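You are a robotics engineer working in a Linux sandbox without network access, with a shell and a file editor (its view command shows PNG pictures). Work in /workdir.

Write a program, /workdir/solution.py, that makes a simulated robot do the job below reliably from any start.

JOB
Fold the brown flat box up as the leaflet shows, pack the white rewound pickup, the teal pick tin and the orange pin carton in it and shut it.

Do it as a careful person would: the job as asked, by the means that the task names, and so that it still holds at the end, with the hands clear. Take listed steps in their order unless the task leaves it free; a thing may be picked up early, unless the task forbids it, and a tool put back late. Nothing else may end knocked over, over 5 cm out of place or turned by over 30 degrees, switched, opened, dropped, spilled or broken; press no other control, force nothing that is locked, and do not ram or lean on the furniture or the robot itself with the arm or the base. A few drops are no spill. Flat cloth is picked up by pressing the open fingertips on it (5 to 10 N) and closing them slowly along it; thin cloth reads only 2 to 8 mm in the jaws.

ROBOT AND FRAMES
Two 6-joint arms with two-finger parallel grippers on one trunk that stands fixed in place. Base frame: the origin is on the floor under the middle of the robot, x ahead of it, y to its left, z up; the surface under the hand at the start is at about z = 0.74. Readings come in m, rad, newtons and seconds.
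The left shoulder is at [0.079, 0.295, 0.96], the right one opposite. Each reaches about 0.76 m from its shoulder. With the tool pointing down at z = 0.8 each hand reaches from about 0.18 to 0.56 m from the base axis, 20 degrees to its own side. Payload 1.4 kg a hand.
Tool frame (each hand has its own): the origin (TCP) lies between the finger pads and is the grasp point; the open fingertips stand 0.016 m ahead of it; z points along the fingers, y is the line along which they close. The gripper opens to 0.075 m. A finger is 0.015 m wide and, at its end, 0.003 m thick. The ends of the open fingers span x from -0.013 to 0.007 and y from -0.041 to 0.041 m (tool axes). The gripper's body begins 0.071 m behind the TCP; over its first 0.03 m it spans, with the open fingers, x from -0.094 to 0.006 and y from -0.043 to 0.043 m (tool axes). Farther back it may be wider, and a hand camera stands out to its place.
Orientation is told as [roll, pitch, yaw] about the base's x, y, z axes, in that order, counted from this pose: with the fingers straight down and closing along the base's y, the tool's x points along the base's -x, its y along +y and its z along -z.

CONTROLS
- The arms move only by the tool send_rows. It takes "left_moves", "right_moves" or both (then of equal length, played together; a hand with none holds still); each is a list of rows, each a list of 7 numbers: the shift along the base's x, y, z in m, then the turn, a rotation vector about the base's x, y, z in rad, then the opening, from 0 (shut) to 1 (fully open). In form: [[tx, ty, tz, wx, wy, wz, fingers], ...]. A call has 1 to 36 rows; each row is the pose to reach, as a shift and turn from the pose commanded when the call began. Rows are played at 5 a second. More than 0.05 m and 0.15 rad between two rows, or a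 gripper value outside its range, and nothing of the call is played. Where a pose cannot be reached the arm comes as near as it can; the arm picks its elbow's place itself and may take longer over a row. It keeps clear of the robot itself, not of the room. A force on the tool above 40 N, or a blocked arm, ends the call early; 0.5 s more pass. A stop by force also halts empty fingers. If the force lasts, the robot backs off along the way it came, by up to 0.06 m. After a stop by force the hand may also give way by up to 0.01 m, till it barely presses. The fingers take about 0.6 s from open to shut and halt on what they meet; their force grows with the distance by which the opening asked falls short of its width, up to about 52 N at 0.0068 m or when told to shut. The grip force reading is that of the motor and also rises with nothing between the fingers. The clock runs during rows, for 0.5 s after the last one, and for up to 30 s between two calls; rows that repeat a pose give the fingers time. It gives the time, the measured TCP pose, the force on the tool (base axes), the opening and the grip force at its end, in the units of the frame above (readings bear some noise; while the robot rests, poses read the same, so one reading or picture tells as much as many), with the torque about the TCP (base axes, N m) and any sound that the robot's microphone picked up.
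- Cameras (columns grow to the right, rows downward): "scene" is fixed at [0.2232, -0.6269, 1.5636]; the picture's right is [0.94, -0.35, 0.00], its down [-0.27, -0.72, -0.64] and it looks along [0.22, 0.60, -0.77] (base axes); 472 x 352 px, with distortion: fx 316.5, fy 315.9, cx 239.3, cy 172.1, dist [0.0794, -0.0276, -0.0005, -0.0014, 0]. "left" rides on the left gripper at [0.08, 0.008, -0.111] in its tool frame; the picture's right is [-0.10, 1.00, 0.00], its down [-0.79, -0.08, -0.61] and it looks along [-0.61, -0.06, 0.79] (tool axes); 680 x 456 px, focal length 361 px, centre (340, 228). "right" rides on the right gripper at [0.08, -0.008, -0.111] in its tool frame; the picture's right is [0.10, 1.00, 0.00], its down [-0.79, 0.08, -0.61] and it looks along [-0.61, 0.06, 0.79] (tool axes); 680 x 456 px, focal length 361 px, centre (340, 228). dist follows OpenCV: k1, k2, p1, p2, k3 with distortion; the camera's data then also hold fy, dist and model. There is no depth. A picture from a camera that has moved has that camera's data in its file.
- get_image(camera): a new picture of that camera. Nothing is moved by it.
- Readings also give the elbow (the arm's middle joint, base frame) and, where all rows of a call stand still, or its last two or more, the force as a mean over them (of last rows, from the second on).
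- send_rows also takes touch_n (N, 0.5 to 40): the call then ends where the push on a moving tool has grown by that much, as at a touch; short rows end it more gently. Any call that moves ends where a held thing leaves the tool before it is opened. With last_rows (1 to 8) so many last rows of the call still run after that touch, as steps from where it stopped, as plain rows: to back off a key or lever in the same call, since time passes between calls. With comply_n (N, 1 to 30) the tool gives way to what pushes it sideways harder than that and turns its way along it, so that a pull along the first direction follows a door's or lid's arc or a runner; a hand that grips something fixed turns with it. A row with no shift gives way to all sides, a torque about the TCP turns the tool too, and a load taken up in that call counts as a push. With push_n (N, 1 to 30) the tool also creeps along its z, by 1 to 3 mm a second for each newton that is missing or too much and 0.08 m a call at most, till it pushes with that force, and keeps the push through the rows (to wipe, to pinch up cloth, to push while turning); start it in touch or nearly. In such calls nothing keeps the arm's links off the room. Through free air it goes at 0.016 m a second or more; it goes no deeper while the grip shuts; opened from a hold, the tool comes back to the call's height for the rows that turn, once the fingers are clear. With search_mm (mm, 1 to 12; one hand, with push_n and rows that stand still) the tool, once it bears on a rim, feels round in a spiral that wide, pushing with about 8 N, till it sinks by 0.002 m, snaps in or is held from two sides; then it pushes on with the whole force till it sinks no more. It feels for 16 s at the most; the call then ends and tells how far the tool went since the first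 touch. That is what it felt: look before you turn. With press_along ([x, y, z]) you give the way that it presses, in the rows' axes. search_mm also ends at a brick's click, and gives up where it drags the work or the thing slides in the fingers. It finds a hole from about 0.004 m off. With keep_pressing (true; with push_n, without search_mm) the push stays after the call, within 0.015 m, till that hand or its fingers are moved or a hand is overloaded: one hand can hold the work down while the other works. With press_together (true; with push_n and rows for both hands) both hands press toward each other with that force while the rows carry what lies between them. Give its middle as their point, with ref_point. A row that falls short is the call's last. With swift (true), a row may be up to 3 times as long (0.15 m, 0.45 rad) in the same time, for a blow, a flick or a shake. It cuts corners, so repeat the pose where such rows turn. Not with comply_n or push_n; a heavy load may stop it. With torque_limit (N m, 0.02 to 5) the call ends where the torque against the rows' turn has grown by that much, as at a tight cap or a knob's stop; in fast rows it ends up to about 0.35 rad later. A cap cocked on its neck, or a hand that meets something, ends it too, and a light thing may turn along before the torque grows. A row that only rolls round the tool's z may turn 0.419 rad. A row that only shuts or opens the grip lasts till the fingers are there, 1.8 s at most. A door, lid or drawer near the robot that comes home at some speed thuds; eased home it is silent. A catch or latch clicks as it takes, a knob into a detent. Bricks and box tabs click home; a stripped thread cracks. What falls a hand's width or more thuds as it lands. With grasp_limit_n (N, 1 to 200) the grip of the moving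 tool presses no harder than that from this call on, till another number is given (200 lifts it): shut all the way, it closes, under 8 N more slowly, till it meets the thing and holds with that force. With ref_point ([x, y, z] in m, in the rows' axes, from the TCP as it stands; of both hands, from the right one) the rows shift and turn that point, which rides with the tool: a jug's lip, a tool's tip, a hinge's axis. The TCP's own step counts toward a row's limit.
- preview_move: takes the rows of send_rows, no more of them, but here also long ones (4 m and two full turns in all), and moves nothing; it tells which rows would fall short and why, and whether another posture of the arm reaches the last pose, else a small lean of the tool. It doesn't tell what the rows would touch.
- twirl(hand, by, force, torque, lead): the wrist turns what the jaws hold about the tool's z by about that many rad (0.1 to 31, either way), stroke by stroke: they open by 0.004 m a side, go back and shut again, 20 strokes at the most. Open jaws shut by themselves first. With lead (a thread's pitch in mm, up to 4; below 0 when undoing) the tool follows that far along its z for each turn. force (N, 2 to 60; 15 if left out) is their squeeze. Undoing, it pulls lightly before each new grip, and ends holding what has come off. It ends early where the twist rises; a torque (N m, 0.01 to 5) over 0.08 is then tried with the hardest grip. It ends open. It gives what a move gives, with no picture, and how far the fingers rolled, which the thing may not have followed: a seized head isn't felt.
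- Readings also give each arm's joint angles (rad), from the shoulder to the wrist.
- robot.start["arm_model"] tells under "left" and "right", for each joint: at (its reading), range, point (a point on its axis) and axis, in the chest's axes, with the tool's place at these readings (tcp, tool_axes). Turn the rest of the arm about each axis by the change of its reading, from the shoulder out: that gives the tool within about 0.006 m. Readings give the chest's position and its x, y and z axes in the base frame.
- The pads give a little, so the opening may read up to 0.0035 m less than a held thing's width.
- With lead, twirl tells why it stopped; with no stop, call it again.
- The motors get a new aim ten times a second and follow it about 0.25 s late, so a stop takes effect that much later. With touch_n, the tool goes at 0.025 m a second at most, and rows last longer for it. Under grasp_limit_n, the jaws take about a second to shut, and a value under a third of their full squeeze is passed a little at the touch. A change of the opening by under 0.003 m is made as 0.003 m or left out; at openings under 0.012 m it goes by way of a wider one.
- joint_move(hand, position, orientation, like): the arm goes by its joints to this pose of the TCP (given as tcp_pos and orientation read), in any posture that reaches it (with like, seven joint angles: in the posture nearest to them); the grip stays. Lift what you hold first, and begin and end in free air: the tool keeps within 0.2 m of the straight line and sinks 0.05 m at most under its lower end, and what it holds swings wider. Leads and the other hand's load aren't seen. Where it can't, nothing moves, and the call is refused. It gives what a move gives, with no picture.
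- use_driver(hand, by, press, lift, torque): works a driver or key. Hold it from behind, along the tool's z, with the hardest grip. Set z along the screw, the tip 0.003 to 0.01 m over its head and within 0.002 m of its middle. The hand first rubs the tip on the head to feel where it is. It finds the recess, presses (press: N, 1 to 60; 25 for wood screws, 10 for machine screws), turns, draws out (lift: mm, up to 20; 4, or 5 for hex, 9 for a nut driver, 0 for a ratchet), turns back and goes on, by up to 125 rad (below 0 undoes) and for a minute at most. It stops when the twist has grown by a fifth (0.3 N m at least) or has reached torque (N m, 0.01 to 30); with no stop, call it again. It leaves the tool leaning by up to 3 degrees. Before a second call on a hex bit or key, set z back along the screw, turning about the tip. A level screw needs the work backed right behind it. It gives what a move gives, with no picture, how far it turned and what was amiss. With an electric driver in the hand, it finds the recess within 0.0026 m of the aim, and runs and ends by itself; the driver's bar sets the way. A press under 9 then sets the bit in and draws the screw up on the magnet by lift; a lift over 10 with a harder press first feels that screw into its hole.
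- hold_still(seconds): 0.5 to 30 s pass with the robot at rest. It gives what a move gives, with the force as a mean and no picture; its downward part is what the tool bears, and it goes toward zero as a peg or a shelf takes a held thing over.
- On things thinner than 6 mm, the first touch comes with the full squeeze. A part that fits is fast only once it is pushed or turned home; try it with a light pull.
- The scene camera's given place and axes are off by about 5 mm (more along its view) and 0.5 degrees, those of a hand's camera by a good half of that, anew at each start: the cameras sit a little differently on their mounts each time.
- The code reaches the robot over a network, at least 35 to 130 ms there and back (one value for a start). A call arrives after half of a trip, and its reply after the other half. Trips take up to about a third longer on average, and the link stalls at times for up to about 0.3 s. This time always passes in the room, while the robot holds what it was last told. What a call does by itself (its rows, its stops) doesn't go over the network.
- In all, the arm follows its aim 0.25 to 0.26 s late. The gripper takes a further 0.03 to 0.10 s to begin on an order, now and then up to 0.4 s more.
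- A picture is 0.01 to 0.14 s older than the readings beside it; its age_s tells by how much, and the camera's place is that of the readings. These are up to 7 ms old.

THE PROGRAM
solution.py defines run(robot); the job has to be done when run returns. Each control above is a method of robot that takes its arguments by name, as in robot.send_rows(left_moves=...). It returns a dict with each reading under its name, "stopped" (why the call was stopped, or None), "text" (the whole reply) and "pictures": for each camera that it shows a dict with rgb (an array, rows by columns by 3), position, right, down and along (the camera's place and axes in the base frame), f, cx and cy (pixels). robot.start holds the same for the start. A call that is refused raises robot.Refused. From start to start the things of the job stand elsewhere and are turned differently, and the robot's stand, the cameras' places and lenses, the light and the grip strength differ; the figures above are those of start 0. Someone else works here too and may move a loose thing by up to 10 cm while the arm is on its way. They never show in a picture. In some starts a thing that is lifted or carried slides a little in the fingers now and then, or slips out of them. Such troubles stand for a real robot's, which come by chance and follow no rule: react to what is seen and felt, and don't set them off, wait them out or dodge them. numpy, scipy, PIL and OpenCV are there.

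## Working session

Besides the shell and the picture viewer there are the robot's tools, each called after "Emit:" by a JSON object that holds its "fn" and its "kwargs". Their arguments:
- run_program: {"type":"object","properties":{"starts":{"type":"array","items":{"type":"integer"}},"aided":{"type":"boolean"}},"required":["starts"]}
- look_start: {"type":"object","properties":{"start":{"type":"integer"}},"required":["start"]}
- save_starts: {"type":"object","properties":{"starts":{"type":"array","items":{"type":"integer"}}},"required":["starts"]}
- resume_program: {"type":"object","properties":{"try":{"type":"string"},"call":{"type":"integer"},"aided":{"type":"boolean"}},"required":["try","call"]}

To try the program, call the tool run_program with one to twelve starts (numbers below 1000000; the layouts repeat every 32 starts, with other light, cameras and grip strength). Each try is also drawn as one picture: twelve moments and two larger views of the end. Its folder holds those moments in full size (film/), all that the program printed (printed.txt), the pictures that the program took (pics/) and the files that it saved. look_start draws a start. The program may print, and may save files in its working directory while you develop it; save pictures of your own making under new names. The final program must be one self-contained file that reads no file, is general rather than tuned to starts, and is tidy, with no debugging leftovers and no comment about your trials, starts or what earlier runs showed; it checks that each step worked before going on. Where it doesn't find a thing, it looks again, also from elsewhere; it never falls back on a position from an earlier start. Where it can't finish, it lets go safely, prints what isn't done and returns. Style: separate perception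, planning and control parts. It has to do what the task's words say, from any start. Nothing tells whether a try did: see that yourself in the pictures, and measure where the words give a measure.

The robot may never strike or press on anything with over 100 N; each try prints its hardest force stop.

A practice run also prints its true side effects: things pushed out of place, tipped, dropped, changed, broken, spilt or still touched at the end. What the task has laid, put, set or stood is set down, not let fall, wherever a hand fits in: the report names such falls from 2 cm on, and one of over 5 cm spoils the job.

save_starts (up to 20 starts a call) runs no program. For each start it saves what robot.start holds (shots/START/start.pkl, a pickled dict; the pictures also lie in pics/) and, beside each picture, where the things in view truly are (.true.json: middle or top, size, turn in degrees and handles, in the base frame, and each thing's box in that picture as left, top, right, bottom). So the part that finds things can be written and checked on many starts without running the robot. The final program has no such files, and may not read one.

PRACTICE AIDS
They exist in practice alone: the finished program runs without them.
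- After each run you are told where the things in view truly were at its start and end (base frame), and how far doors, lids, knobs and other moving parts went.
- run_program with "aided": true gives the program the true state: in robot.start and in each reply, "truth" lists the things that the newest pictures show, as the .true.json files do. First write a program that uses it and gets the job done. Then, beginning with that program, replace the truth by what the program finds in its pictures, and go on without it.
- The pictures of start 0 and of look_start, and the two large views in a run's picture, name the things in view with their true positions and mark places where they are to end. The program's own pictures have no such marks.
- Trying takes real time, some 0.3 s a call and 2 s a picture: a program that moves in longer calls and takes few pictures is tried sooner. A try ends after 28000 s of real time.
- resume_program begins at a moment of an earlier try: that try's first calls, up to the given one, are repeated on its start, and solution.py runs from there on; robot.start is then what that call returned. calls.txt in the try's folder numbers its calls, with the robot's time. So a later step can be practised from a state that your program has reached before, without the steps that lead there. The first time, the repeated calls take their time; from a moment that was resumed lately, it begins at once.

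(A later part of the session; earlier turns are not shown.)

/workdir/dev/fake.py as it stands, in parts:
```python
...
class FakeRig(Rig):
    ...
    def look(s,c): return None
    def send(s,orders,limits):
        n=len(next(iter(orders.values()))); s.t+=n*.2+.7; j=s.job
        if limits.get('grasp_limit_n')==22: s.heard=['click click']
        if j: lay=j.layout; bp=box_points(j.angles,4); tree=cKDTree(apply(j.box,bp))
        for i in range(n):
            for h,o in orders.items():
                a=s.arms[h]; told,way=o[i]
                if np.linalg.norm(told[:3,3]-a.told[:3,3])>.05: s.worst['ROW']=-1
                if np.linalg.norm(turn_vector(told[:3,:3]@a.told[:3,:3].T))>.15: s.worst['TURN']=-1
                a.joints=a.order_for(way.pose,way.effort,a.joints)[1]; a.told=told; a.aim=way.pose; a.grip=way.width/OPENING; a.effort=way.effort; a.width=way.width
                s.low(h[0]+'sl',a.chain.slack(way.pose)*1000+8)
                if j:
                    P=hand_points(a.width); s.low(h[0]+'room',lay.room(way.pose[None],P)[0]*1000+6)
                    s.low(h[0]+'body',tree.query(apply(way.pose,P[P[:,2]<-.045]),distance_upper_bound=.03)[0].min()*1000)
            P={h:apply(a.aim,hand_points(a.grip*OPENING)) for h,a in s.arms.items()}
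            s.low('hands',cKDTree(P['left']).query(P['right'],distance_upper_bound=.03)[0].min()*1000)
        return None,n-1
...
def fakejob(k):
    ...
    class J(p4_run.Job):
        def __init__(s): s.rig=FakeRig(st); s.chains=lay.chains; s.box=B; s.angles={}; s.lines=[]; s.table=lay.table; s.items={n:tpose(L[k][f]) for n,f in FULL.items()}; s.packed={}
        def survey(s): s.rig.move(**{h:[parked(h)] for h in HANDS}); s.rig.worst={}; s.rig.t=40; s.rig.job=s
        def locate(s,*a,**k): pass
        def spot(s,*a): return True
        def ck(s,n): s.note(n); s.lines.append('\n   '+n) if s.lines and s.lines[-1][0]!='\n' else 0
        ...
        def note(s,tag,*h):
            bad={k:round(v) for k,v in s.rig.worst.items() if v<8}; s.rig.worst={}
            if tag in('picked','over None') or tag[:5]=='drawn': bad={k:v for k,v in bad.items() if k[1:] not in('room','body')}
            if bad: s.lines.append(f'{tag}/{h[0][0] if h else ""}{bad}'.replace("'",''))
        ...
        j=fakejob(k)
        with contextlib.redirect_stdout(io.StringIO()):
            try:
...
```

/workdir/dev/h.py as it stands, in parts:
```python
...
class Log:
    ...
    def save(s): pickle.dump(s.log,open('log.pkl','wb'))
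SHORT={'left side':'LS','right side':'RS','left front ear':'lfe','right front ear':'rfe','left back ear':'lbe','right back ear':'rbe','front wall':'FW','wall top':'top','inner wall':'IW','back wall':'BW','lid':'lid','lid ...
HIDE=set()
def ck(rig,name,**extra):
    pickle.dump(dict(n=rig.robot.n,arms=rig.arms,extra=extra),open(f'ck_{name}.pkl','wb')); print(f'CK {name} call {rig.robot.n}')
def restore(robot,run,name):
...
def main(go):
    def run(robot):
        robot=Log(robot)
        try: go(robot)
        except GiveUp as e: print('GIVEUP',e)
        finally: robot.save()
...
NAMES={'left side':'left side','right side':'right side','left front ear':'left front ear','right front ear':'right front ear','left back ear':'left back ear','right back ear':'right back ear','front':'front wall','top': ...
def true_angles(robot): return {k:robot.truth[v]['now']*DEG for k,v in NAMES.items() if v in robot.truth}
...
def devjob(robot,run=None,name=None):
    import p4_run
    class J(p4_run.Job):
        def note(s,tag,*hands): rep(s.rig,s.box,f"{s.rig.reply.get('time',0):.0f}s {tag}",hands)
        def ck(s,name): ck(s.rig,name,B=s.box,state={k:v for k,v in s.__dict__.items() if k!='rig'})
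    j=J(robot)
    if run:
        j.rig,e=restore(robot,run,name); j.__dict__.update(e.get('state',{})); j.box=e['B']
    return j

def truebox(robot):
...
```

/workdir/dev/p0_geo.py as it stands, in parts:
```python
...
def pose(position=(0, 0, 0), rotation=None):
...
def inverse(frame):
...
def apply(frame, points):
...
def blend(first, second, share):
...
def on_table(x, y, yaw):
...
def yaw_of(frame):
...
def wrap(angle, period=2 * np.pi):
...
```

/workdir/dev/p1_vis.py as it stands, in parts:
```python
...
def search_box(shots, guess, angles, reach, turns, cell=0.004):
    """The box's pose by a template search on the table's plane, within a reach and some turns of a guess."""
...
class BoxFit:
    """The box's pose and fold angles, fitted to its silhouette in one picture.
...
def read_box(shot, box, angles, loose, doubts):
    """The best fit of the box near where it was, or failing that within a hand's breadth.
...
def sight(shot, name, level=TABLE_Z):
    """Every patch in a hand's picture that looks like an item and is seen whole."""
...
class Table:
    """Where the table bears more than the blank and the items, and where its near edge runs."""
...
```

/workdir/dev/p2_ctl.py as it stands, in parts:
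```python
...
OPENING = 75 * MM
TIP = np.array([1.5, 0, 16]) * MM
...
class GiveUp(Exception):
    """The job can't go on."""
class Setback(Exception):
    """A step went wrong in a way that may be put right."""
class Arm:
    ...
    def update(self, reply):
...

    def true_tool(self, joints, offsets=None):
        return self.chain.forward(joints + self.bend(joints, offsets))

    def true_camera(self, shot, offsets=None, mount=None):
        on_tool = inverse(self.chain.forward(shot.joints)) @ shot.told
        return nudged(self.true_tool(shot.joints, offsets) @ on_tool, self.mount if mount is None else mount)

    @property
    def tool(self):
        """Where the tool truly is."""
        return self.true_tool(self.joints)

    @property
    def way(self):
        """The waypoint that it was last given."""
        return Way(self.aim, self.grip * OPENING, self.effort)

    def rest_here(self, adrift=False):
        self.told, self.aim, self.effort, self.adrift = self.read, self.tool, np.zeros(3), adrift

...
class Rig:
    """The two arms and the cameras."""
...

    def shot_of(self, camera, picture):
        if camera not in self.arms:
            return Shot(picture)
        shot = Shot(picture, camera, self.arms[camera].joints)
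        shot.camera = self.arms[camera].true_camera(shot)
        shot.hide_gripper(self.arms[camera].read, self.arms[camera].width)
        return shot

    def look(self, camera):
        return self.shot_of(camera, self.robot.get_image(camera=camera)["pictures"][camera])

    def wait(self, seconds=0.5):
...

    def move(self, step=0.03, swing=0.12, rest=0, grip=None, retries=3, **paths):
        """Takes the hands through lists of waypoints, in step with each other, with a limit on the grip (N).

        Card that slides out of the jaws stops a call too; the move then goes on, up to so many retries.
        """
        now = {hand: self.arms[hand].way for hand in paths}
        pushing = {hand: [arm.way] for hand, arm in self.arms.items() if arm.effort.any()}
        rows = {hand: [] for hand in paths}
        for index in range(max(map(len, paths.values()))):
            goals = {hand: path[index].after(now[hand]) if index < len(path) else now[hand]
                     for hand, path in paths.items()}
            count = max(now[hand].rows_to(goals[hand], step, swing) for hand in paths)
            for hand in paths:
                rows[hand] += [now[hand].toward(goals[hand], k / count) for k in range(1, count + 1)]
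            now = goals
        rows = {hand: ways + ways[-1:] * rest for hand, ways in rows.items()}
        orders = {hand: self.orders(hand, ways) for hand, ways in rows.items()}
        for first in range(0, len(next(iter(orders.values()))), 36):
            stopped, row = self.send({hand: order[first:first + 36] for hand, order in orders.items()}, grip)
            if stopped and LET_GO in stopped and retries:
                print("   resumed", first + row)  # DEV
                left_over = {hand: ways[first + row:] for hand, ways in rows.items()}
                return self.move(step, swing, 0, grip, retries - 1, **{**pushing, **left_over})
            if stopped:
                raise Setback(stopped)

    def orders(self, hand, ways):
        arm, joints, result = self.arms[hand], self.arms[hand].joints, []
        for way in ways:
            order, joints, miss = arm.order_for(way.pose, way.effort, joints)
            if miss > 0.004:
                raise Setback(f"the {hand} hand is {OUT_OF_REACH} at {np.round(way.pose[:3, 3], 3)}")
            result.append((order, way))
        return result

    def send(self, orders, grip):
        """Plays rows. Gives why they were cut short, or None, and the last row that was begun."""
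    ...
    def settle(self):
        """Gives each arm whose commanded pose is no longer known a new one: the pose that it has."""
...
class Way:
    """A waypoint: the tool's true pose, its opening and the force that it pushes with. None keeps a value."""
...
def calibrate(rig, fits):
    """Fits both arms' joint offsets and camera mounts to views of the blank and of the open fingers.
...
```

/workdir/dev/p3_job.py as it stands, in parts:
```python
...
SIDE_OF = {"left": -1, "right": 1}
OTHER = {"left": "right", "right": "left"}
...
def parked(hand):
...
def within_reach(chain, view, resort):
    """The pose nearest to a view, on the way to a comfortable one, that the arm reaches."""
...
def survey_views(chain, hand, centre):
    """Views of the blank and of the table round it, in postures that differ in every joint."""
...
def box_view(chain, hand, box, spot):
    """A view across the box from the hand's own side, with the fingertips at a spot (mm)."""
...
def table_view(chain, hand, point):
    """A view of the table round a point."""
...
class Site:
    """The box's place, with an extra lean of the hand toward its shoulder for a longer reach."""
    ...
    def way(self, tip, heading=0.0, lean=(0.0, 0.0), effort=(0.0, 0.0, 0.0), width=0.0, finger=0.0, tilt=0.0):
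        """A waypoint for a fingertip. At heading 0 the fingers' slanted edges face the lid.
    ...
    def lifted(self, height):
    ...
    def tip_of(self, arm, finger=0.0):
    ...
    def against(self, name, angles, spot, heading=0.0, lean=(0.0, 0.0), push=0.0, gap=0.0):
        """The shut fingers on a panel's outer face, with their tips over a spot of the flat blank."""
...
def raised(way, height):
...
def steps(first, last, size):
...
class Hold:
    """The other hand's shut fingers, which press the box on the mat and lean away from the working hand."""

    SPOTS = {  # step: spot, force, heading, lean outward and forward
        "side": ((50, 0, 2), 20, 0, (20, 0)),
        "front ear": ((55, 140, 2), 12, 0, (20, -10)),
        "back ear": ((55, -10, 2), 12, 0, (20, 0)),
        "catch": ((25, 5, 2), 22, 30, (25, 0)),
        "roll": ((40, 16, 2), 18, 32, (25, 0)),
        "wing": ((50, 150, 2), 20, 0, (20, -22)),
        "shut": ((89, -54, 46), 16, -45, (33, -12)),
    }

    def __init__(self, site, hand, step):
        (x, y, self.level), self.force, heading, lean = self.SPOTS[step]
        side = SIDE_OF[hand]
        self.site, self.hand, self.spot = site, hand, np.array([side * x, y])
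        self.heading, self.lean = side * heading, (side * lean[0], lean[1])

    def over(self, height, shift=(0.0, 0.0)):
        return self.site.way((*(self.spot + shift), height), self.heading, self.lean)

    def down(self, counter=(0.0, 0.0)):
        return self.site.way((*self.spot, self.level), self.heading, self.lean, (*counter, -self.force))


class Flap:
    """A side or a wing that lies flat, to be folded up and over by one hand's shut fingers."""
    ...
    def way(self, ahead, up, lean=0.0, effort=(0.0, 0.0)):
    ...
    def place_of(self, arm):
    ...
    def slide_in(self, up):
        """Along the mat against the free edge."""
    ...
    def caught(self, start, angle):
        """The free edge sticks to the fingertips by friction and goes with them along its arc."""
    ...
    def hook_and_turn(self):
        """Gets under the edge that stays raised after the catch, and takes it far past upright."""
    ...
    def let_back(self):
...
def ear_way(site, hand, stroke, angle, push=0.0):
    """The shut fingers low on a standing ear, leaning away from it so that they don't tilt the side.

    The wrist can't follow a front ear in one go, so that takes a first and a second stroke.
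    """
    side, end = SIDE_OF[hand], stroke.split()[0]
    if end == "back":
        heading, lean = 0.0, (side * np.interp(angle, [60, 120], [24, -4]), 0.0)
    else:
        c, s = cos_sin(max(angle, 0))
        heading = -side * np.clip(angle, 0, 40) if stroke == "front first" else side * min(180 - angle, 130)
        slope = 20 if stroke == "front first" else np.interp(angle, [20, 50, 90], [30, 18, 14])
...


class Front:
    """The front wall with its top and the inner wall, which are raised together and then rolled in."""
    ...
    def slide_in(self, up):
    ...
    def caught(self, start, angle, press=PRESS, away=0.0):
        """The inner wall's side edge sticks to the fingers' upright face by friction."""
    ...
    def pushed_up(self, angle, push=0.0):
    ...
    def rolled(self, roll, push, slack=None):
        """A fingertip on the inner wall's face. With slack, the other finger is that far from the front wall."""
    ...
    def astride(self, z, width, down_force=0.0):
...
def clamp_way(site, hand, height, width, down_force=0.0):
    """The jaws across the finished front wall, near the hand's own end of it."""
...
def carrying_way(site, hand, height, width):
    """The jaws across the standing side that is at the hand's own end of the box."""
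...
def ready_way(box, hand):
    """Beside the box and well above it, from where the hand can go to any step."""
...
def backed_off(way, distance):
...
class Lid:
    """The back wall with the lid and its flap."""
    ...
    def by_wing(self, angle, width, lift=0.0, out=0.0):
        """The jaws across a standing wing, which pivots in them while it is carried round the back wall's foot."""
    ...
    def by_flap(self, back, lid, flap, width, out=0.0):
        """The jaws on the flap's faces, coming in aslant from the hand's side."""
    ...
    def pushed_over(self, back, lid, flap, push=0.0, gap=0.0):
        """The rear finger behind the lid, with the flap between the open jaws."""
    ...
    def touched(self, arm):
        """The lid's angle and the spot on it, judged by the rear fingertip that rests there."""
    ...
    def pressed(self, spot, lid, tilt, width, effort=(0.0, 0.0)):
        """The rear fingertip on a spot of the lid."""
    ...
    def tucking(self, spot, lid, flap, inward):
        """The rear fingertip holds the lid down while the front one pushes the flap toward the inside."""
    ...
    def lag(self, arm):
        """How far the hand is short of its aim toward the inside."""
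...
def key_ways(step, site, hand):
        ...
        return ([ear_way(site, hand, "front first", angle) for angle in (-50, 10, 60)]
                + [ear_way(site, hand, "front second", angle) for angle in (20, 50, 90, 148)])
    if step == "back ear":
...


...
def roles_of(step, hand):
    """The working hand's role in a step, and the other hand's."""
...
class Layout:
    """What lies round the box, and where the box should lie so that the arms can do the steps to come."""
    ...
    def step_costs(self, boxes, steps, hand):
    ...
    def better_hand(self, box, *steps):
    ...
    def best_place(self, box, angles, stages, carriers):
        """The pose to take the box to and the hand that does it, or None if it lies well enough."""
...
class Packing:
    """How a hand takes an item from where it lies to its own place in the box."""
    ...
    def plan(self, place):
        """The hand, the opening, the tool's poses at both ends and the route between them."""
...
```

```bash
cd /workdir; cat > dev/p4_run.py <<'E'
from p3_job import *  # DEV
# ============================================================================
# The job, step by step
# ============================================================================

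ATTEMPTS = 4
SET_TIME = 4.5
FULL_GRIP = 200
LATCHED = {"left side": 90, "right side": 90, "left front ear": 90, "right front ear": 90,
           "front": 89.5, "top": 81, "inner": 98}
VIEWS = {"side": (70, 0, 150), "ears": (70, 0, 150), "catch": (70, -60, 165), "roll": (70, -60, 165),
         "wing": (70, 120, 150), "back": (110, 100, 185), "shut": (110, 60, 185)}
FOLDS = {  # step: for each of its folds, the angles that it may have and those at which it is done
    "side": {"{} side": ((0, 120), (78, 112)), "{} front ear": ((-60, 10), (-60, 10)), "{} back ear": ((-60, 10), (-60, 10))},
    "ears": {"{} side": ((60, 112), (82, 112)), "{} front ear": ((-60, 110), (72, 104)), "{} back ear": ((-60, 110), (70, 104))},
    "catch": {"front": ((0, 80), (36, 95))},
    "roll": {"front": ((10, 100), (82, 100)), "top": ((0, 100), (65, 100)), "inner": ((0, 110), (60, 110))},
    "wing": {"{} wing": ((0, 124), (86, 124))},
    "back": {"back": ((0, 70), (30, 70)), "flap": ((0, 100), (52, 100))},
    "shut": {"back": ((20, 96), (84, 96)), "lid": ((-10, 96), (82, 96)), "flap": ((20, 110), (20, 110))},
}


def apart(first, second):
    """How far two poses of the box differ at its ends."""
    return np.linalg.norm(first[:2, 3] - second[:2, 3]) + 0.12 * abs(wrap(yaw_of(first) - yaw_of(second)))


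class Job:
    def __init__(self, robot):
        self.rig = Rig(robot)
        self.chains = {hand: arm.chain for hand, arm in self.rig.arms.items()}
        self.box, self.table = None, None
        self.angles, self.items, self.packed = {}, {}, {}
        self.stages = []
        self.latched = False

    def note(self, *args):  # DEV
        pass  # DEV

    def ck(self, *args):  # DEV
        pass  # DEV

    def record(self, *args):  # DEV
        pass  # DEV

    @property
    def layout(self):
        return Layout(self.chains, self.table, self.items)

    # ---- Looking

    def survey(self):
        """Finds the blank, and from close views of it how each arm's true pose differs from its readings."""
        rig, all_round = self.rig, np.arange(0, 360, 5)
        shots = [rig.shot_of(camera, picture) for camera, picture in rig.robot.start["pictures"].items()]
        rig.move(**{hand: [parked(hand)] for hand in HANDS}, step=0.045)
        guess = search_box(shots, on_table(0.4, 0.03, 0.0), {}, 0.26, all_round, 0.006)
        fits = []
        for hand in HANDS:
            for view in survey_views(self.chains[hand], hand, guess[:2, 3]):
                rig.move(**{hand: [view]}, step=0.04, rest=1)
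                shot = rig.look(hand)
                if not fits:
                    guess = search_box([shot], guess, {}, 0.14, all_round, 0.006)
                seen = search_box([shot], guess, {}, 0.05, np.arange(-12, 13, 2))
                fits.append(BoxFit(shot, seen, {}, np.r_[[0.06] * 3, [0.02] * 3]))
            rig.move(**{hand: [parked(hand)]}, step=0.04)
        self.box, misfit = calibrate(rig, fits)
        print("fits", [(fit.count, round(fit.share, 2)) for fit in fits], misfit, self.box[:2, 3] / MM, yaw_of(self.box) / DEG)  # DEV
        shots = [fit.shot for fit in fits]
        for shot in shots:
            shot.camera = rig.arms[shot.hand].true_camera(shot)
        for name in ITEMS:
            self.spot(name, shots)
        self.table = Table(shots, self.box, self.items)
        print("items", {name: (place[:2, 3] / MM).round() for name, place in self.items.items()}, self.table.edge)  # DEV

    def spot(self, name, shots):
        """Notes where an item lies on the table, if the pictures show it."""
        sightings = [sighting for shot in shots for sighting in sight(shot, name)
                     if np.abs(sighting.pose[:2, 3] - self.box[:2, 3]).max() < 0.42]
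        if sightings:
            self.items[name] = min(sightings, key=lambda sighting: sighting.doubt).pose
        return bool(sightings)

    def inspect(self, hand, step, doubts=None):
        """Looks across the box and reads its pose and its folds anew, from another view if the first is poor."""
        doubts = {name: span for name, span in (doubts or {}).items() if not (self.latched and name in LATCHED)}
        loose = [name for name in self.angles if not (self.latched and name in LATCHED)]
        spot = np.array(VIEWS[step])
        for looker, shift in ((hand, (0, 0, 0)), (hand, (40, 0, 60)), (OTHER[hand], (20, 0, 40))):
            if looker != hand:
                self.stand_by(hand)
            self.rig.move(**{looker: [box_view(self.chains[looker], looker, self.box, spot + shift)]}, step=0.04, rest=1)
            shot = self.rig.look(looker)
            fit = read_box(shot, self.box, self.angles, loose, doubts)
            self.record(step, loose, doubts, fit)  # DEV
            if looker != hand:
                self.stand_by(looker)
            if fit.count >= 40 and fit.share >= 0.55:
                break
        else:
            raise GiveUp("the box isn't to be seen")
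        self.box = on_table(*fit.box[:2, 3], yaw_of(fit.box))
        self.angles.update({name: fit.angles[name] / DEG for name in (*loose, *doubts)})
        for name in list(self.items):
            self.spot(name, [shot])
        return shot

    def check(self, hand, step):
        """Looks whether a step is done."""
        self.inspect(hand, step, {name.format(hand): span for name, (span, _) in FOLDS[step].items()})
        return not self.lacking(hand, step)

    def lacking(self, hand, step):
        """The folds of a step that aren't as they should be."""
        return [name.format(hand) for name, (_, (low, high)) in FOLDS[step].items()
                if not low <= self.angles.get(name.format(hand), 0) <= high]

    # ---- Getting ready for a step

    def stand_by(self, *hands):
        self.rig.move(**{hand: [Way(within_reach(self.chains[hand], ready_way(self.box, hand).pose, parked(hand).pose))]
                         for hand in hands}, step=0.04)

    def withdraw(self):
        """Lets go of whatever the hands hold or press, and takes them clear of the box."""
        rig = self.rig
        widths = {hand: min(arm.width + 14 * MM, OPENING) if arm.width > 1.5 * MM else 0.0 for hand, arm in rig.arms.items()}
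        rig.move(**{hand: [Way(arm.tool, arm.grip * OPENING)] for hand, arm in rig.arms.items()}, strict=False)
        rig.move(**{hand: [Way(None, widths[hand])] for hand in HANDS}, rest=2, grip=FULL_GRIP, strict=False)
        for hand, arm in rig.arms.items():
            below = TABLE_Z + 0.13 - apply(arm.tool, TIP)[2]
            if below > 0:
                back = backed_off(Way(arm.tool), 25)
                rig.move(**{hand: [back, raised(back, max(below / MM - 20, 0))]}, step=0.015, strict=False)
        self.stand_by(*HANDS)
        rig.settle()

    def sites(self, step, hand):
        return [role.site(self.chains, self.box) for role in roles_of(step, hand)]

    def arrange(self):
        """Takes the box to where the next stages are within reach, unless it lies well enough."""
        carriers = [hand for hand in HANDS if 70 < self.angles.get(hand + " side", 0) < 115]
        move = self.layout.best_place(self.box, self.angles, self.stages, carriers) if carriers else None
        if move:
            self.stand_by(*HANDS)
            self.carry(*move)

    def carry(self, goal, hand):
        """Draws the box over the mat by a standing side."""
        rig, grip = self.rig, roles_of("carry", hand)[0]
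        print("carry", hand, goal[:2, 3] / MM, yaw_of(goal) / DEG)  # DEV
        self.inspect(hand, "side")
        site = grip.site(self.chains, self.box, goal)
        rig.move(**{hand: [carrying_way(site, hand, height, 40) for height in (110, 70, 22)]})
        rig.move(**{hand: [carrying_way(site, hand, 22, 0)]}, rest=3, grip=25)
        self.note("gripped", hand)  # DEV
        sites = [Site(blend(self.box, goal, share), site.ease) for share in np.linspace(0, 1, 7)]
        rig.move(**{hand: [carrying_way(site, hand, 27, 0) for site in sites] + [carrying_way(sites[-1], hand, 22, 0)]},
                 step=0.012, swing=0.06, rest=1)
        self.note("drawn", hand)  # DEV
        rig.move(**{hand: [carrying_way(sites[-1], hand, height, 36) for height in (22, 22, 110)]}, grip=FULL_GRIP)
        self.box = goal
        self.stand_by(hand)

    def approach(self, step, hands):
        """Sees to it that the box lies where a step can be done, and gives the hand for it, which has had a look."""
        for _ in range(ATTEMPTS):
            self.arrange()
            layout, before = self.layout, self.box
            hand = min(hands, key=lambda hand: layout.step_costs(before[None], self.stages[0][0], hand)[0])
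            self.stand_by(OTHER[hand])
            self.inspect(hand, step)
            if apart(before, self.box) < 15 * MM:
                break
        return hand

    def work(self, step, hands, action):
        """Does a step and looks whether it worked; if not, tries again from the state that things are in."""
        for attempt in range(ATTEMPTS):
            try:
                hand = self.approach(step, hands)
                if attempt and self.check(hand, step):
                    return
                print(step, hand, attempt)  # DEV
                self.ck(f"{step}{len(self.stages)}_{attempt}")  # DEV
                action(hand)
                if self.check(hand, step):
                    return
                print(f"{step}: not as it should be: {', '.join(self.lacking(hand, step))}")
            except Setback as trouble:
                print(f"{step}: {trouble}")
                self.note("setback", *HANDS)  # DEV
                self.withdraw()
        raise GiveUp(f"the step '{step}' fails")

    def touch_mat(self, site, hand):
        """With the fingertips pressed on the mat: the site as this hand finds it, and their height in that."""
        height = site.tip_of(self.rig.arms[hand])[2]
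        if height > 7:
            raise Setback("the fingertips came down on something")
        on_mat = apply(self.rig.arms[hand].tool, TIP)[0] > self.table.edge + 4 * MM and height > -5
        return (site.lifted(height), 0.0) if on_mat else (site, height)

    # ---- Folding

    def fold_flap(self, hand, kind):
        """Creases a flat side or wing far past upright, so that it springs back to upright."""
        site, held = self.sites(kind, hand)
        rig, flap, hold = self.rig, Flap(site, hand, kind), Hold(held, OTHER[hand], kind)
        lies_flat = self.angles.get(f"{hand} {kind}", 0) < 11
        rig.move(**{hand: [flap.beside(100), flap.beside(12 if lies_flat else 40)], hold.hand: [hold.over(100), hold.over(12)]})
        if lies_flat:
            rig.move(**{hand: [flap.beside(-3, 4)], hold.hand: [hold.down()]}, step=0.012)
            site, height = self.touch_mat(site, hand)
            self.note("touch", hand)  # DEV
            flap = Flap(site, hand, kind)
            self.catch_flap(hand, flap, hold, height)
        rig.move(**{hand: flap.hook_and_turn(), hold.hand: [hold.down()]}, step=0.012)
        self.note("peak", hand)  # DEV
        rig.wait(SET_TIME)
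        rig.move(**{hand: flap.let_back()})
        rig.move(**{hold.hand: [hold.over(2), hold.over(85)]})
        self.stand_by(hold.hand)
        self.angles[f"{hand} {kind}"] = 0.58 * flap.peak
        if kind == "side":
            self.angles.update({hand + " front ear": -40, hand + " back ear": -40})

    def catch_flap(self, hand, flap, hold, height):
        rig = self.rig
        counter = hold.down(-0.5 * flap.PRESS * flap.inward[:2])
        rig.move(**{hand: flap.slide_in(height), hold.hand: [hold.down()] * 2 + [counter]}, step=0.005)
        self.note("push", hand)  # DEV
        start = flap.place_of(rig.arms[hand])
        if abs(start[0] + flap.depth - 3) > 8:
            raise Setback("the fingertips didn't meet the edge")
        rig.move(**{hand: [flap.caught(start, angle) for angle in steps(0, flap.catch, 6)]}, rest=3)
        self.note("caught", hand)  # DEV

    def turn_ears(self, hand):
        rig, side, lacking = self.rig, SIDE_OF[hand], self.lacking(hand, "ears")
        if hand + " front ear" in lacking:
            site, held = self.sites("front ear", hand)
            hold, angle = Hold(held, OTHER[hand], "front ear"), self.angles[hand + " front ear"]
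            rig.move(**{hand: [site.way((side * 125, -70, 100))], hold.hand: [hold.over(100), hold.over(12), hold.down()]})
            if angle < 28:
                self.ear_stroke(site, hand, "front first", min(angle - 12, -20), 60, 20)
            self.ear_stroke(site, hand, "front second", 20, 148, 70)
            rig.move(**{hand: [site.way((side * 125, 0, 85))], hold.hand: [hold.over(2), hold.over(70)]})
        site, held = self.sites("back ear", hand)
        hold = Hold(held, OTHER[hand], "back ear")
        rig.move(**{hand: [site.way((side * 125, 0, 85))], hold.hand: [hold.over(75), hold.over(12), hold.down()]})
        if hand + " back ear" in lacking:
            self.ear_stroke(site, hand, "back", self.angles[hand + " back ear"] - 12, 143, 60)
        nudge = [site.against(hand + " side", {hand + " side": angle}, (side * 128, 0), 0, (side * 20, 0), push)
                 for angle, push in ((70, 0), (94, 1.5))]
        rig.move(**{hand: [raised(nudge[0], 45), *nudge, nudge[1], nudge[0], raised(nudge[0], 50)]}, step=0.02)
        rig.move(**{hold.hand: [hold.over(2), hold.over(85)]})
        self.stand_by(hold.hand)
        self.angles.update({hand + " side": 90, hand + " front ear": 86, hand + " back ear": 84})

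    def ear_stroke(self, site, hand, stroke, first, peak, last):
        start = ear_way(site, hand, stroke, first)
        self.rig.move(**{hand: [raised(start, 50), start] + [ear_way(site, hand, stroke, angle, 1.4)
                                                              for angle in steps(first + 10, peak, 14)]})
        self.note(stroke, hand)  # DEV
        if peak > 90:
            self.rig.wait(SET_TIME - 1)
        back = [ear_way(site, hand, stroke, angle) for angle in steps(peak - 15, last, 20)]
        self.rig.move(**{hand: back + [raised(back[-1], 50)]})

    def lift_front(self, hand):
        """Raises the front wall, its top and the inner wall as one, so that they stay about half way up."""
        site, held = self.sites("catch", hand)
        rig, arm, front, hold = self.rig, self.rig.arms[hand], Front(site, hand), Hold(held, OTHER[hand], "catch")
        angle, counter = self.angles.get("front", 0), hold.down((front.side * 0.6 * front.PRESS, 0))
        if angle < 8:
            rig.move(**{hand: [front.beside(100), front.beside(12)], hold.hand: [hold.over(100), hold.over(12)]})
            rig.move(**{hand: [front.beside(-3, 4)], hold.hand: [hold.down()]}, step=0.012)
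            site, height = self.touch_mat(site, hand)
            self.note("touch", hand)  # DEV
            front, angle = Front(site, hand), 0
            rig.move(**{hand: front.slide_in(height), hold.hand: [hold.down()] * 2 + [counter]}, step=0.005)
            start = site.tip_of(arm)
        else:
            start = np.array([90, front.CATCH, -7])
            beside = front.caught(start, angle, 0, 16)
            rig.move(**{hand: [raised(beside, 60), beside], hold.hand: [hold.over(100), hold.over(12), hold.down()]})
            rig.move(**{hand: [front.caught(start, angle, 0), front.caught(start, angle)], hold.hand: [hold.down(), counter]},
                     step=0.005)
        self.note("push", hand)  # DEV
        for first, last in ((angle, max(angle, 40)), (max(angle, 40) + 6, 82)):
            if abs(abs(site.tip_of(arm)[0]) - 89) > 9:
                raise Setback("the fingertips aren't on the inner wall's edge")
            rig.move(**{hand: [front.caught(start, angle) for angle in steps(first, last, 6)]}, swing=0.07)
            self.note("caught", hand)  # DEV
        rig.wait(SET_TIME - 1)
        away = front.caught(start, 82, 0, 20)
        rig.move(**{hand: [front.caught(start, 82, 0), away, raised(away, 45)], hold.hand: [hold.down()]})
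        rig.move(**{hold.hand: [hold.over(2), hold.over(90)]})
        self.stand_by(hold.hand)
        self.angles["front"] = 44

    def roll_front(self, hand):
        site, held = self.sites("roll", hand)
        rig, side, front, hold = self.rig, SIDE_OF[hand], Front(site, hand), Hold(held, OTHER[hand], "roll")
        first = min(self.angles["front"] - 6, 40)
        start = front.pushed_up(first)
        rig.move(**{hand: [raised(start, 85), start], hold.hand: [hold.over(100), hold.over(12), hold.down()]})
        rig.move(**{hand: [front.pushed_up(angle, np.interp(angle, [40, 75], [0, 2.5])) for angle in steps(first + 7, 88, 8)]
                    + [front.rolled(roll, 5) for roll in steps(10, 50, 10)]
                    + [front.rolled(roll, 6, 6) for roll in steps(60, 100, 10)]})
        self.note("rolled", hand)  # DEV
        rig.move(**{hold.hand: [hold.over(2), hold.over(15), hold.over(55, (-side * 20, 14)), hold.over(80, (-side * 90, 24))]})
        rig.move(**{hand: [front.rolled(roll, 7, 2) for roll in steps(110, 130, 10)]})
        self.note("r130", hand)  # DEV
        self.ck("r130")  # DEV
        self.latch_front(hand, front)
        self.stand_by(hold.hand)
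        self.angles.update(LATCHED)

    def latch_front(self, hand, front):
        """The jaws squeeze the tabs over their slots, then ease off while pressing down so that the tabs drop in."""
        rig, arm = self.rig, self.rig.arms[hand]
        rig.move(**{hand: [front.rolled(roll, 2, -2) for roll in steps(140, 160, 10)]})
        height, rig.heard = front.site.tip_of(arm)[2], []
        for _ in range(6):
            rig.move(**{hand: [front.astride(height + 2, 14), front.astride(height + 6, 0)]}, rest=4, grip=FULL_GRIP)
            heard = list(rig.heard); self.note("squeeze", hand); rig.heard = heard  # DEV
            for grip in (22, 15, 10) if arm.width < 10 * MM else ():
                if rig.clicks < 2:
                    rig.move(**{hand: [front.astride(height, 0, 20)]}, rest=3, grip=grip)
                    heard = list(rig.heard); self.note(f"latch {grip}", hand); rig.heard = heard  # DEV
            if rig.clicks >= 2:
                break
        self.latched = rig.clicks >= 2
        rig.move(**{hand: [front.astride(height, 0), front.astride(height, 34), front.astride(height, 34), front.astride(100, 34)]},
                 grip=FULL_GRIP)
        self.note("front", hand)  # DEV

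    def fold_back(self, hand):
        """Creases the back wall's foot and the lid's flap, while the other hand holds the front wall."""
        rig, holder, held = self.rig, OTHER[hand], self.sites("back", hand)[1]
        rig.move(**{holder: [clamp_way(held, holder, 100, 30), clamp_way(held, holder, 16, 30)]})
        rig.move(**{holder: [clamp_way(held, holder, 16, 0)]}, rest=2)
        rig.move(**{holder: [clamp_way(held, holder, 16, 0, 8)]})
        if "back" in self.lacking(hand, "back"):
            self.raise_back(hand, Lid(Site(self.box), hand))
            self.inspect(hand, "back", {"back": FOLDS["back"]["back"][0]})
        if "back" not in self.lacking(hand, "back"):
            self.crease_flap(hand, Lid(Site(self.box), hand))
        rig.move(**{holder: [clamp_way(held, holder, 16, width) for width in (0, 30, 30)] + [clamp_way(held, holder, 100, 30)]})
        self.stand_by(holder)

    def raise_back(self, hand, lid):
        rig, first = self.rig, self.angles.get("back", 0)
        rig.move(**{hand: [raised(lid.by_wing(first, 34), 80), lid.by_wing(first, 34)]})
        rig.move(**{hand: [lid.by_wing(first, 0)]}, rest=3, grip=14)
        self.note("wing held", hand)  # DEV
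        rig.move(**{hand: [lid.by_wing(angle, 0, 3) for angle in steps(first + 6, 102, 6)]})
        self.note("up", hand)  # DEV
        rig.wait(SET_TIME)
        rig.move(**{hand: [lid.by_wing(angle, 0) for angle in steps(95, 62, 8)]})
        rig.move(**{hand: [lid.by_wing(62, 30), lid.by_wing(62, 30), lid.by_wing(62, 30, out=60)]}, grip=FULL_GRIP)
        self.note("let go", hand)  # DEV
        self.angles.update(back=46, lid=0)

    def crease_flap(self, hand, lid, peak=120):
        rig, back, bend = self.rig, self.angles["back"], self.angles.get("lid", 0)
        upright, rest = 90 - back - bend, 0.57 * peak
        rig.move(**{hand: [lid.by_flap(back, bend, upright + 20, 54, 70), lid.by_flap(back, bend, upright, 54, 45),
                           lid.by_flap(back, bend, upright, 54)]})
        rig.move(**{hand: [lid.by_flap(back, bend, upright, 0)]}, rest=3)
        self.note("pinched", hand)  # DEV
        rig.move(**{hand: [lid.by_flap(np.interp(angle, [upright, peak], [back, back - 10]), bend, angle, 0)
                           for angle in steps(upright + 10, peak, 10)]})
        self.note("peak", hand)  # DEV
        rig.wait(3)
        rig.move(**{hand: [lid.by_flap(back, bend, rest, width) for width in (0, 20, 20)] + [lid.by_flap(back, bend, rest, 20, 60)]})
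        self.note("flap", hand)  # DEV
        self.angles.update(back=back - 4, flap=rest)

    # ---- Packing

    def find(self, name):
        """Looks over the table for an item: first where it was last seen, then round that and round the box."""
        last = self.items.get(name, self.box)[:3, 3]
        ring = [(0, 0, 0), (0, 0.1, 0), (0, -0.1, 0), (0.1, 0, 0), (-0.1, 0, 0)]
        points = [last + shift for shift in ring] + [self.box[:3, 3] + 2.4 * np.array(shift) for shift in ring[:4]]
        for point in points:
            hand = min(HANDS, key=lambda hand: np.linalg.norm((point - self.chains[hand].points[0])[:2]))
            self.rig.move(**{OTHER[hand]: [parked(OTHER[hand])]}, step=0.04)
            self.rig.move(**{hand: [table_view(self.chains[hand], hand, point)]}, step=0.04, rest=1)
            shot = self.rig.look(hand)
            if self.spot_in_box(name, shot) or self.spot(name, [shot]):
                return
        raise GiveUp(f"the {name} isn't to be found")

    def spot_in_box(self, name, shot):
        """Notes an item as packed if the picture shows it on the box's floor."""
        for sighting in sight(shot, name, TABLE_Z + CARD):
            place = inverse(self.box) @ sighting.pose
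            if np.all(np.abs(place[:2, 3]) < (0.09, 0.05)):
                print("  in box", name, place[:2, 3] / MM, yaw_of(place) / DEG, sighting.doubt / MM)  # DEV
                self.packed[name] = place
                self.items.pop(name, None)
        return name in self.packed

    def plan_packing(self, name):
        others = {other: place for other, place in self.items.items() if other != name}
        packed = {other: self.box @ place for other, place in self.packed.items()}
        packing = Packing(Layout(self.chains, self.table, others), self.box, self.angles, name, packed)
        return packing, *packing.plan(self.items[name])

    def pack(self, name):
        for attempt in range(ATTEMPTS + 1):
            try:
                if attempt or name not in self.items:
                    self.find(name)
                if name not in self.packed and attempt < ATTEMPTS:
                    self.ck(f"{name}_{attempt}")  # DEV
                    self.pick_and_put(name)
                if name in self.packed:
                    return
            except Setback as trouble:
                print(f"{name}: {trouble}")
                self.note("setback", *HANDS)  # DEV
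                self.withdraw()
        raise GiveUp(f"the {name} can't be packed")

    def pick_and_put(self, name):
        rig = self.rig
        packing, hand, width, pick, put, route = self.plan_packing(name)
        wide = min(width + packing.PICK_PLAY, OPENING)
        rig.move(**{OTHER[hand]: [parked(OTHER[hand])]}, step=0.04)
        self.stand_by(hand)
        rig.move(**{hand: [Way(within_reach(self.chains[hand], pose(110 * MM * Z) @ pick, parked(hand).pose), wide)]}, rest=1)
        before = self.items[name]
        if not self.spot(name, [rig.look(hand)]) or np.linalg.norm((self.items[name] - before)[:2, 3]) > 25 * MM:
            raise Setback("it isn't where it was")
        print(name, hand, (self.items[name] - before)[:2, 3] / MM)  # DEV
        packing, hand, width, pick, put, route = self.plan_packing(name)
        arm, wide = rig.arms[hand], min(width + packing.PICK_PLAY, OPENING)
        rig.move(**{hand: [raised(Way(pick, wide), 70), raised(Way(pick, wide), 20)]})
        rig.move(**{hand: [Way(pick, wide)]}, step=0.008, rest=1)
        rig.move(**{hand: [Way(pick, 0.0)]}, rest=4, grip=18)
        self.note("picked", hand)  # DEV
        if not -5 * MM < arm.width - width < 3 * MM:
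            raise Setback("the jaws didn't shut on it as they should")
        rig.move(**{hand: [Way(tool, 0.0) for tool in route]}, retries=0, rest=1)
        self.note("over", hand)  # DEV
        rig.move(**{hand: [raised(Way(put, 0.0), 12)]}, step=0.015, retries=0)
        rig.move(**{hand: [Way(put, 0.0, -2 * Z)]}, step=0.006, retries=0, rest=1)
        self.note("put", hand)  # DEV
        loose = Way(put, arm.width + packing.PUT_PLAY + 2 * MM)
        rig.move(**{hand: [loose, loose, loose, raised(loose, 25), raised(loose, 90)]}, step=0.02)
        self.items[name] = packing.slot
        self.spot_in_box(name, self.inspect(hand, "side"))
        self.note("packed", hand)  # DEV

    # ---- Shutting

    def shut(self, hand):
        site, held = self.sites("shut", hand)
        rig, lid, corner = self.rig, Lid(site, hand), Hold(held, OTHER[hand], "shut")
        back, bend, flap = self.angles["back"], self.angles["lid"], self.angles["flap"]
        start = lid.pushed_over(back, bend, flap, gap=14)
        rig.move(**{hand: [backed_off(start, 70), start], corner.hand: [corner.over(100), corner.over(56)]})
        rig.move(**{corner.hand: [corner.down()]})
        rig.move(**{hand: [lid.pushed_over(angle, np.interp(angle, [50, 90], [bend, 12]), flap, np.interp(angle, [50, 90], [0, 2.3]))
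                           for angle in steps(back, 90, 7)]
                    + [lid.pushed_over(90, angle, flap, 2.3) for angle in steps(18, 56, 6)]}, rest=1)
        self.note("over", hand, corner.hand)  # DEV
        self.tuck(hand, lid, corner)
        self.stand_by(corner.hand)
        self.angles.update(back=90, lid=89, flap=90)

    def tuck(self, hand, lid, corner):
        """Bends the flap in with one fingertip till it is over the inside, lowers it there and presses the lid."""
        rig, arm = self.rig, self.rig.arms[hand]
        angle, spot = lid.touched(arm)
        rest, inward = self.angles["flap"], 1.5
        rig.move(**{hand: [lid.tucking(spot, angle, flap, np.interp(flap, [rest, 118], [-1.4, inward]))
                           for flap in steps(rest - 4, 118, 7)]}, step=0.01)
        for lid_angle in (angle, 64, 68, 72, 76):
            self.note(f"bent {lid.lag(arm):.1f} {inward:.1f}", hand)  # DEV
            inward = np.clip(inward + 0.2 * lid.lag(arm), -2, 5)
            rig.move(**{hand: [lid.tucking(spot, lid_angle, 118, inward)]})
        self.note(f"dipped {lid.lag(arm):.1f}", hand)  # DEV
        width = arm.grip * OPENING / MM
        rig.move(**{hand: [lid.pressed(spot, lid_angle, tilt, width + wider, (0, -4))
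                           for lid_angle, tilt, wider in ((77, 18, 5), (79, 10, 11), (82, 3, 17))]}, step=0.01, swing=0.06)
        self.note("peeled", hand)  # DEV
        rig.move(**{corner.hand: [corner.over(46), corner.over(60), raised(corner.over(60), 40)]})
        rig.move(**{hand: [lid.pressed(spot, 86, -3, 62, (0, -4)), lid.pressed(spot, 90, -7, 62, (0, -10))]}, step=0.01)
        self.note("pressed", hand)  # DEV
        rig.wait(SET_TIME + 1)
        rest = lid.pressed(spot, 90, -7, 62)
        rig.move(**{hand: [rest, raised(rest, 12), raised(rest, 70)]}, step=0.01)
        self.note("shut", hand)  # DEV

    # ---- The whole job

    def begin(self):
        self.survey()
        first = self.layout.better_hand(self.box, "side", "carry")
        self.stages = [(("side",), (first,)), (("side",), (OTHER[first],)),
                       *[(("front ear", "back ear"), (hand,)) for hand in HANDS], (("catch",), HANDS), (("roll",), HANDS),
                       *[(("wing",), (hand,)) for hand in HANDS], (("back",), HANDS), (("shut",), HANDS)]

    def next_stage(self):
        (step, *_), hands = self.stages[0]
        if step in Flap.KINDS:
            self.work(step, hands, lambda hand: self.fold_flap(hand, step))
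        elif step == "front ear":
            self.work("ears", hands, self.turn_ears)
        else:
            for name in Packing.PLACES if step == "shut" else ():
                if name not in self.packed:
                    self.pack(name)
            self.work(step, hands, {"catch": self.lift_front, "roll": self.roll_front, "back": self.fold_back,
                                    "shut": self.shut}[step])
        self.stages.pop(0)
        self.ck(f"s{10 - len(self.stages)}")  # DEV
E
python - <<'E'
p='/workdir/dev/p2_ctl.py'; s=open(p).read()
s=s.replace('''    def shot_of(self, camera, picture):''','''    @property
    def clicks(self):
        return "".join(self.heard).count("click")

    def shot_of(self, camera, picture):''')
s=s.replace('''grip=None, retries=3, **paths):
        """Takes the hands through lists of waypoints, in step with each other, with a limit on the grip (N).

        Card that slides out of the jaws stops a call too; the move then goes on, up to so many retries.
        """''','''grip=None, retries=3, strict=True, **paths):
        """Takes the hands through lists of waypoints, in step with each other, with a limit on the grip (N).

        Card that slides out of the jaws stops a call too; the move then goes on, up to so many retries.
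        Any other stop, or a pose out of reach, is a setback if the move is strict.
        """''')
s=s.replace("self.orders(hand, ways) for hand","self.orders(hand, ways, strict) for hand")
s=s.replace("retries - 1, **{**pushing","retries - 1, strict, **{**pushing")
s=s.replace('''            if stopped:
                raise Setback(stopped)

    def orders(self, hand, ways):''','''            if stopped and strict:
                raise Setback(stopped)
            if stopped:
                return

    def orders(self, hand, ways, strict):''')
s=s.replace("if miss > 0.004:","if miss > 0.004 and strict:")
open(p,'w').write(s)
p='/workdir/dev/h.py'; s=open(p).read()
s=s.replace("except GiveUp as e: print('GIVEUP',e)","except (GiveUp,Setback) as e: print('GIVEUP',e)")
s=s.replace('''    j=J(robot)
''','''        def record(s,step,loose,doubts,fit):
            r=s.rig.robot; tr={k:round(v/DEG) for k,v in true_angles(r).items()}; t=r.truth.get('')
            RECS.append(dict(i=len(r.log)-1,step=step,box=s.box,angles=dict(s.angles),loose=loose,doubts=doubts,truth=tr,tbox=t and truebox(r),hand=fit.shot.hand,arm=pickle.dumps(s.rig.arms[fit.shot.hand])))
            pickle.dump(RECS,open('recs.pkl','wb'))
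            off=(apply(inverse(s.box),fit.box[:3,3])/MM).round(1).tolist()
            print(f'  [{r.n}] fit {step} {fit.shot.hand[0]} n{fit.count} s{fit.share:.2f} d{off} {wrap(yaw_of(fit.box)-yaw_of(s.box))/DEG:.1f}',
                  ' '.join(f"{SHORT[NAMES[k]]}{'?' if k in doubts else ''}={fit.angles[k]/DEG:.0f}/{tr.get(k)}" for k in dict.fromkeys([*doubts,*loose]) if k in doubts or abs(fit.angles[k]/DEG-tr.get(k,0))>5))
    j=J(robot)
''')
s=s.replace("HIDE=set()","HIDE=set(); RECS=[]")
s=s.replace("; print(f'CK {name} call {rig.robot.n}')","; open('cks.txt','a').write(f'{name} {rig.robot.n}\\n')")
open(p,'w').write(s)
p='/workdir/dev/fake.py'; s=open(p).read()
s=s.replace("def send(s,orders,limits):","def settle(s): pass\n    def send(s,orders,grip):").replace("limits.get('grasp_limit_n')==22","grip==22")
s=s.replace("a.width=way.width\n","a.width=way.width if grip!=18 else s.job.w\n")
s=s.replace("s.packed={}\n","s.packed={}; s.latched=False\n")
s=s.replace("        def locate(s,*a,**k): pass\n","""        def inspect(s,hand,step,doubts=None): s.rig.move(**{hand:[box_view(s.chains[hand],hand,s.box,p4_run.VIEWS[step])]},step=.04); s.note('view '+step,hand)
        def spot_in_box(s,name,shot): s.packed[name]=inverse(s.box)@s.items.pop(name)
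        def plan_packing(s,name): r=super().plan_packing(name); s.w=r[2]; return r
        def touch_mat(s,site,hand): return site,0.
        def withdraw(s): raise GiveUp('setback '+s.out.getvalue().splitlines()[-1])
""")
s=s.replace("with contextlib.redirect_stdout(io.StringIO()):","j.out=io.StringIO()\n        with contextlib.redirect_stdout(j.out):")
s=s.replace("'over None'","'over'")
open(p,'w').write(s)
E
cd dev; export OMP_NUM_THREADS=1; (time python fake.py 23 16 7) > ../tmp/f1.txt 2>&1 & python fake.py 2 0 3 > ../tmp/f2.txt 2>&1; wait; cat ../tmp/f1.txt ../tmp/f2.txt
```

```text
23 540 touch/l{lbody: 3} push/l{lbody: 6} caught/l{lbody: 5} rolled/l{hands: 3} r130/l{hands: 1} peak/r{rbody: 0} flap/r{rbody: 1} put/l{lbody: 4} view side/l{lbody: 2}
16 542 front first/r{lbody: 7} back/r{lbody: 7} rolled/l{hands: 3} r130/l{hands: 1} push/l{lbody: 2} caught/l{lbody: 2} peak/l{lbody: 4} view wing/l{lbody: 4} touch/r{lbody: 1} push/r{lbody: 1} peak/r{lbody: 1} view wing/r{lbody: 1} peak/r{rbody: 0} flap/r{rbody: 1}
7 568 >l(393,103,-90) back/r{rsl: 6} view ears/r{rsl: 8} touch/l{lbody: 3} push/l{lbody: 6} caught/l{lbody: 5} rolled/l{hands: 3} r130/l{hands: 1} peak/l{lbody: 0} flap/l{lbody: 1}

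real	1m38.721s
user	1m37.040s
sys	0m1.308s
2 563 >l(393,28,-74) rolled/l{hands: 3} r130/l{hands: 1} peak/l{lbody: 0} flap/l{lbody: 1}
0 564 >l(393,63,-80) rolled/l{hands: 3} r130/l{hands: 1} peak/l{lbody: 0} flap/l{lbody: 1}
3 564 >l(394,0,-100) rolled/l{hands: 3} r130/l{hands: 1} peak/r{rbody: 0} flap/r{rbody: 1}
```

```bash
cd /workdir; cat > solution.py <<'E'
import sys; sys.path.insert(0,'/workdir/dev')
from h import *
@main
def run(robot):
    j=devjob(robot); j.begin(); j.ck('s0')
    while j.stages: j.next_stage()
    j.stand_by(*HANDS)
    print('DONE')
E
cp solution.py tmp/sol_full.py
```

```text
(no output)
```

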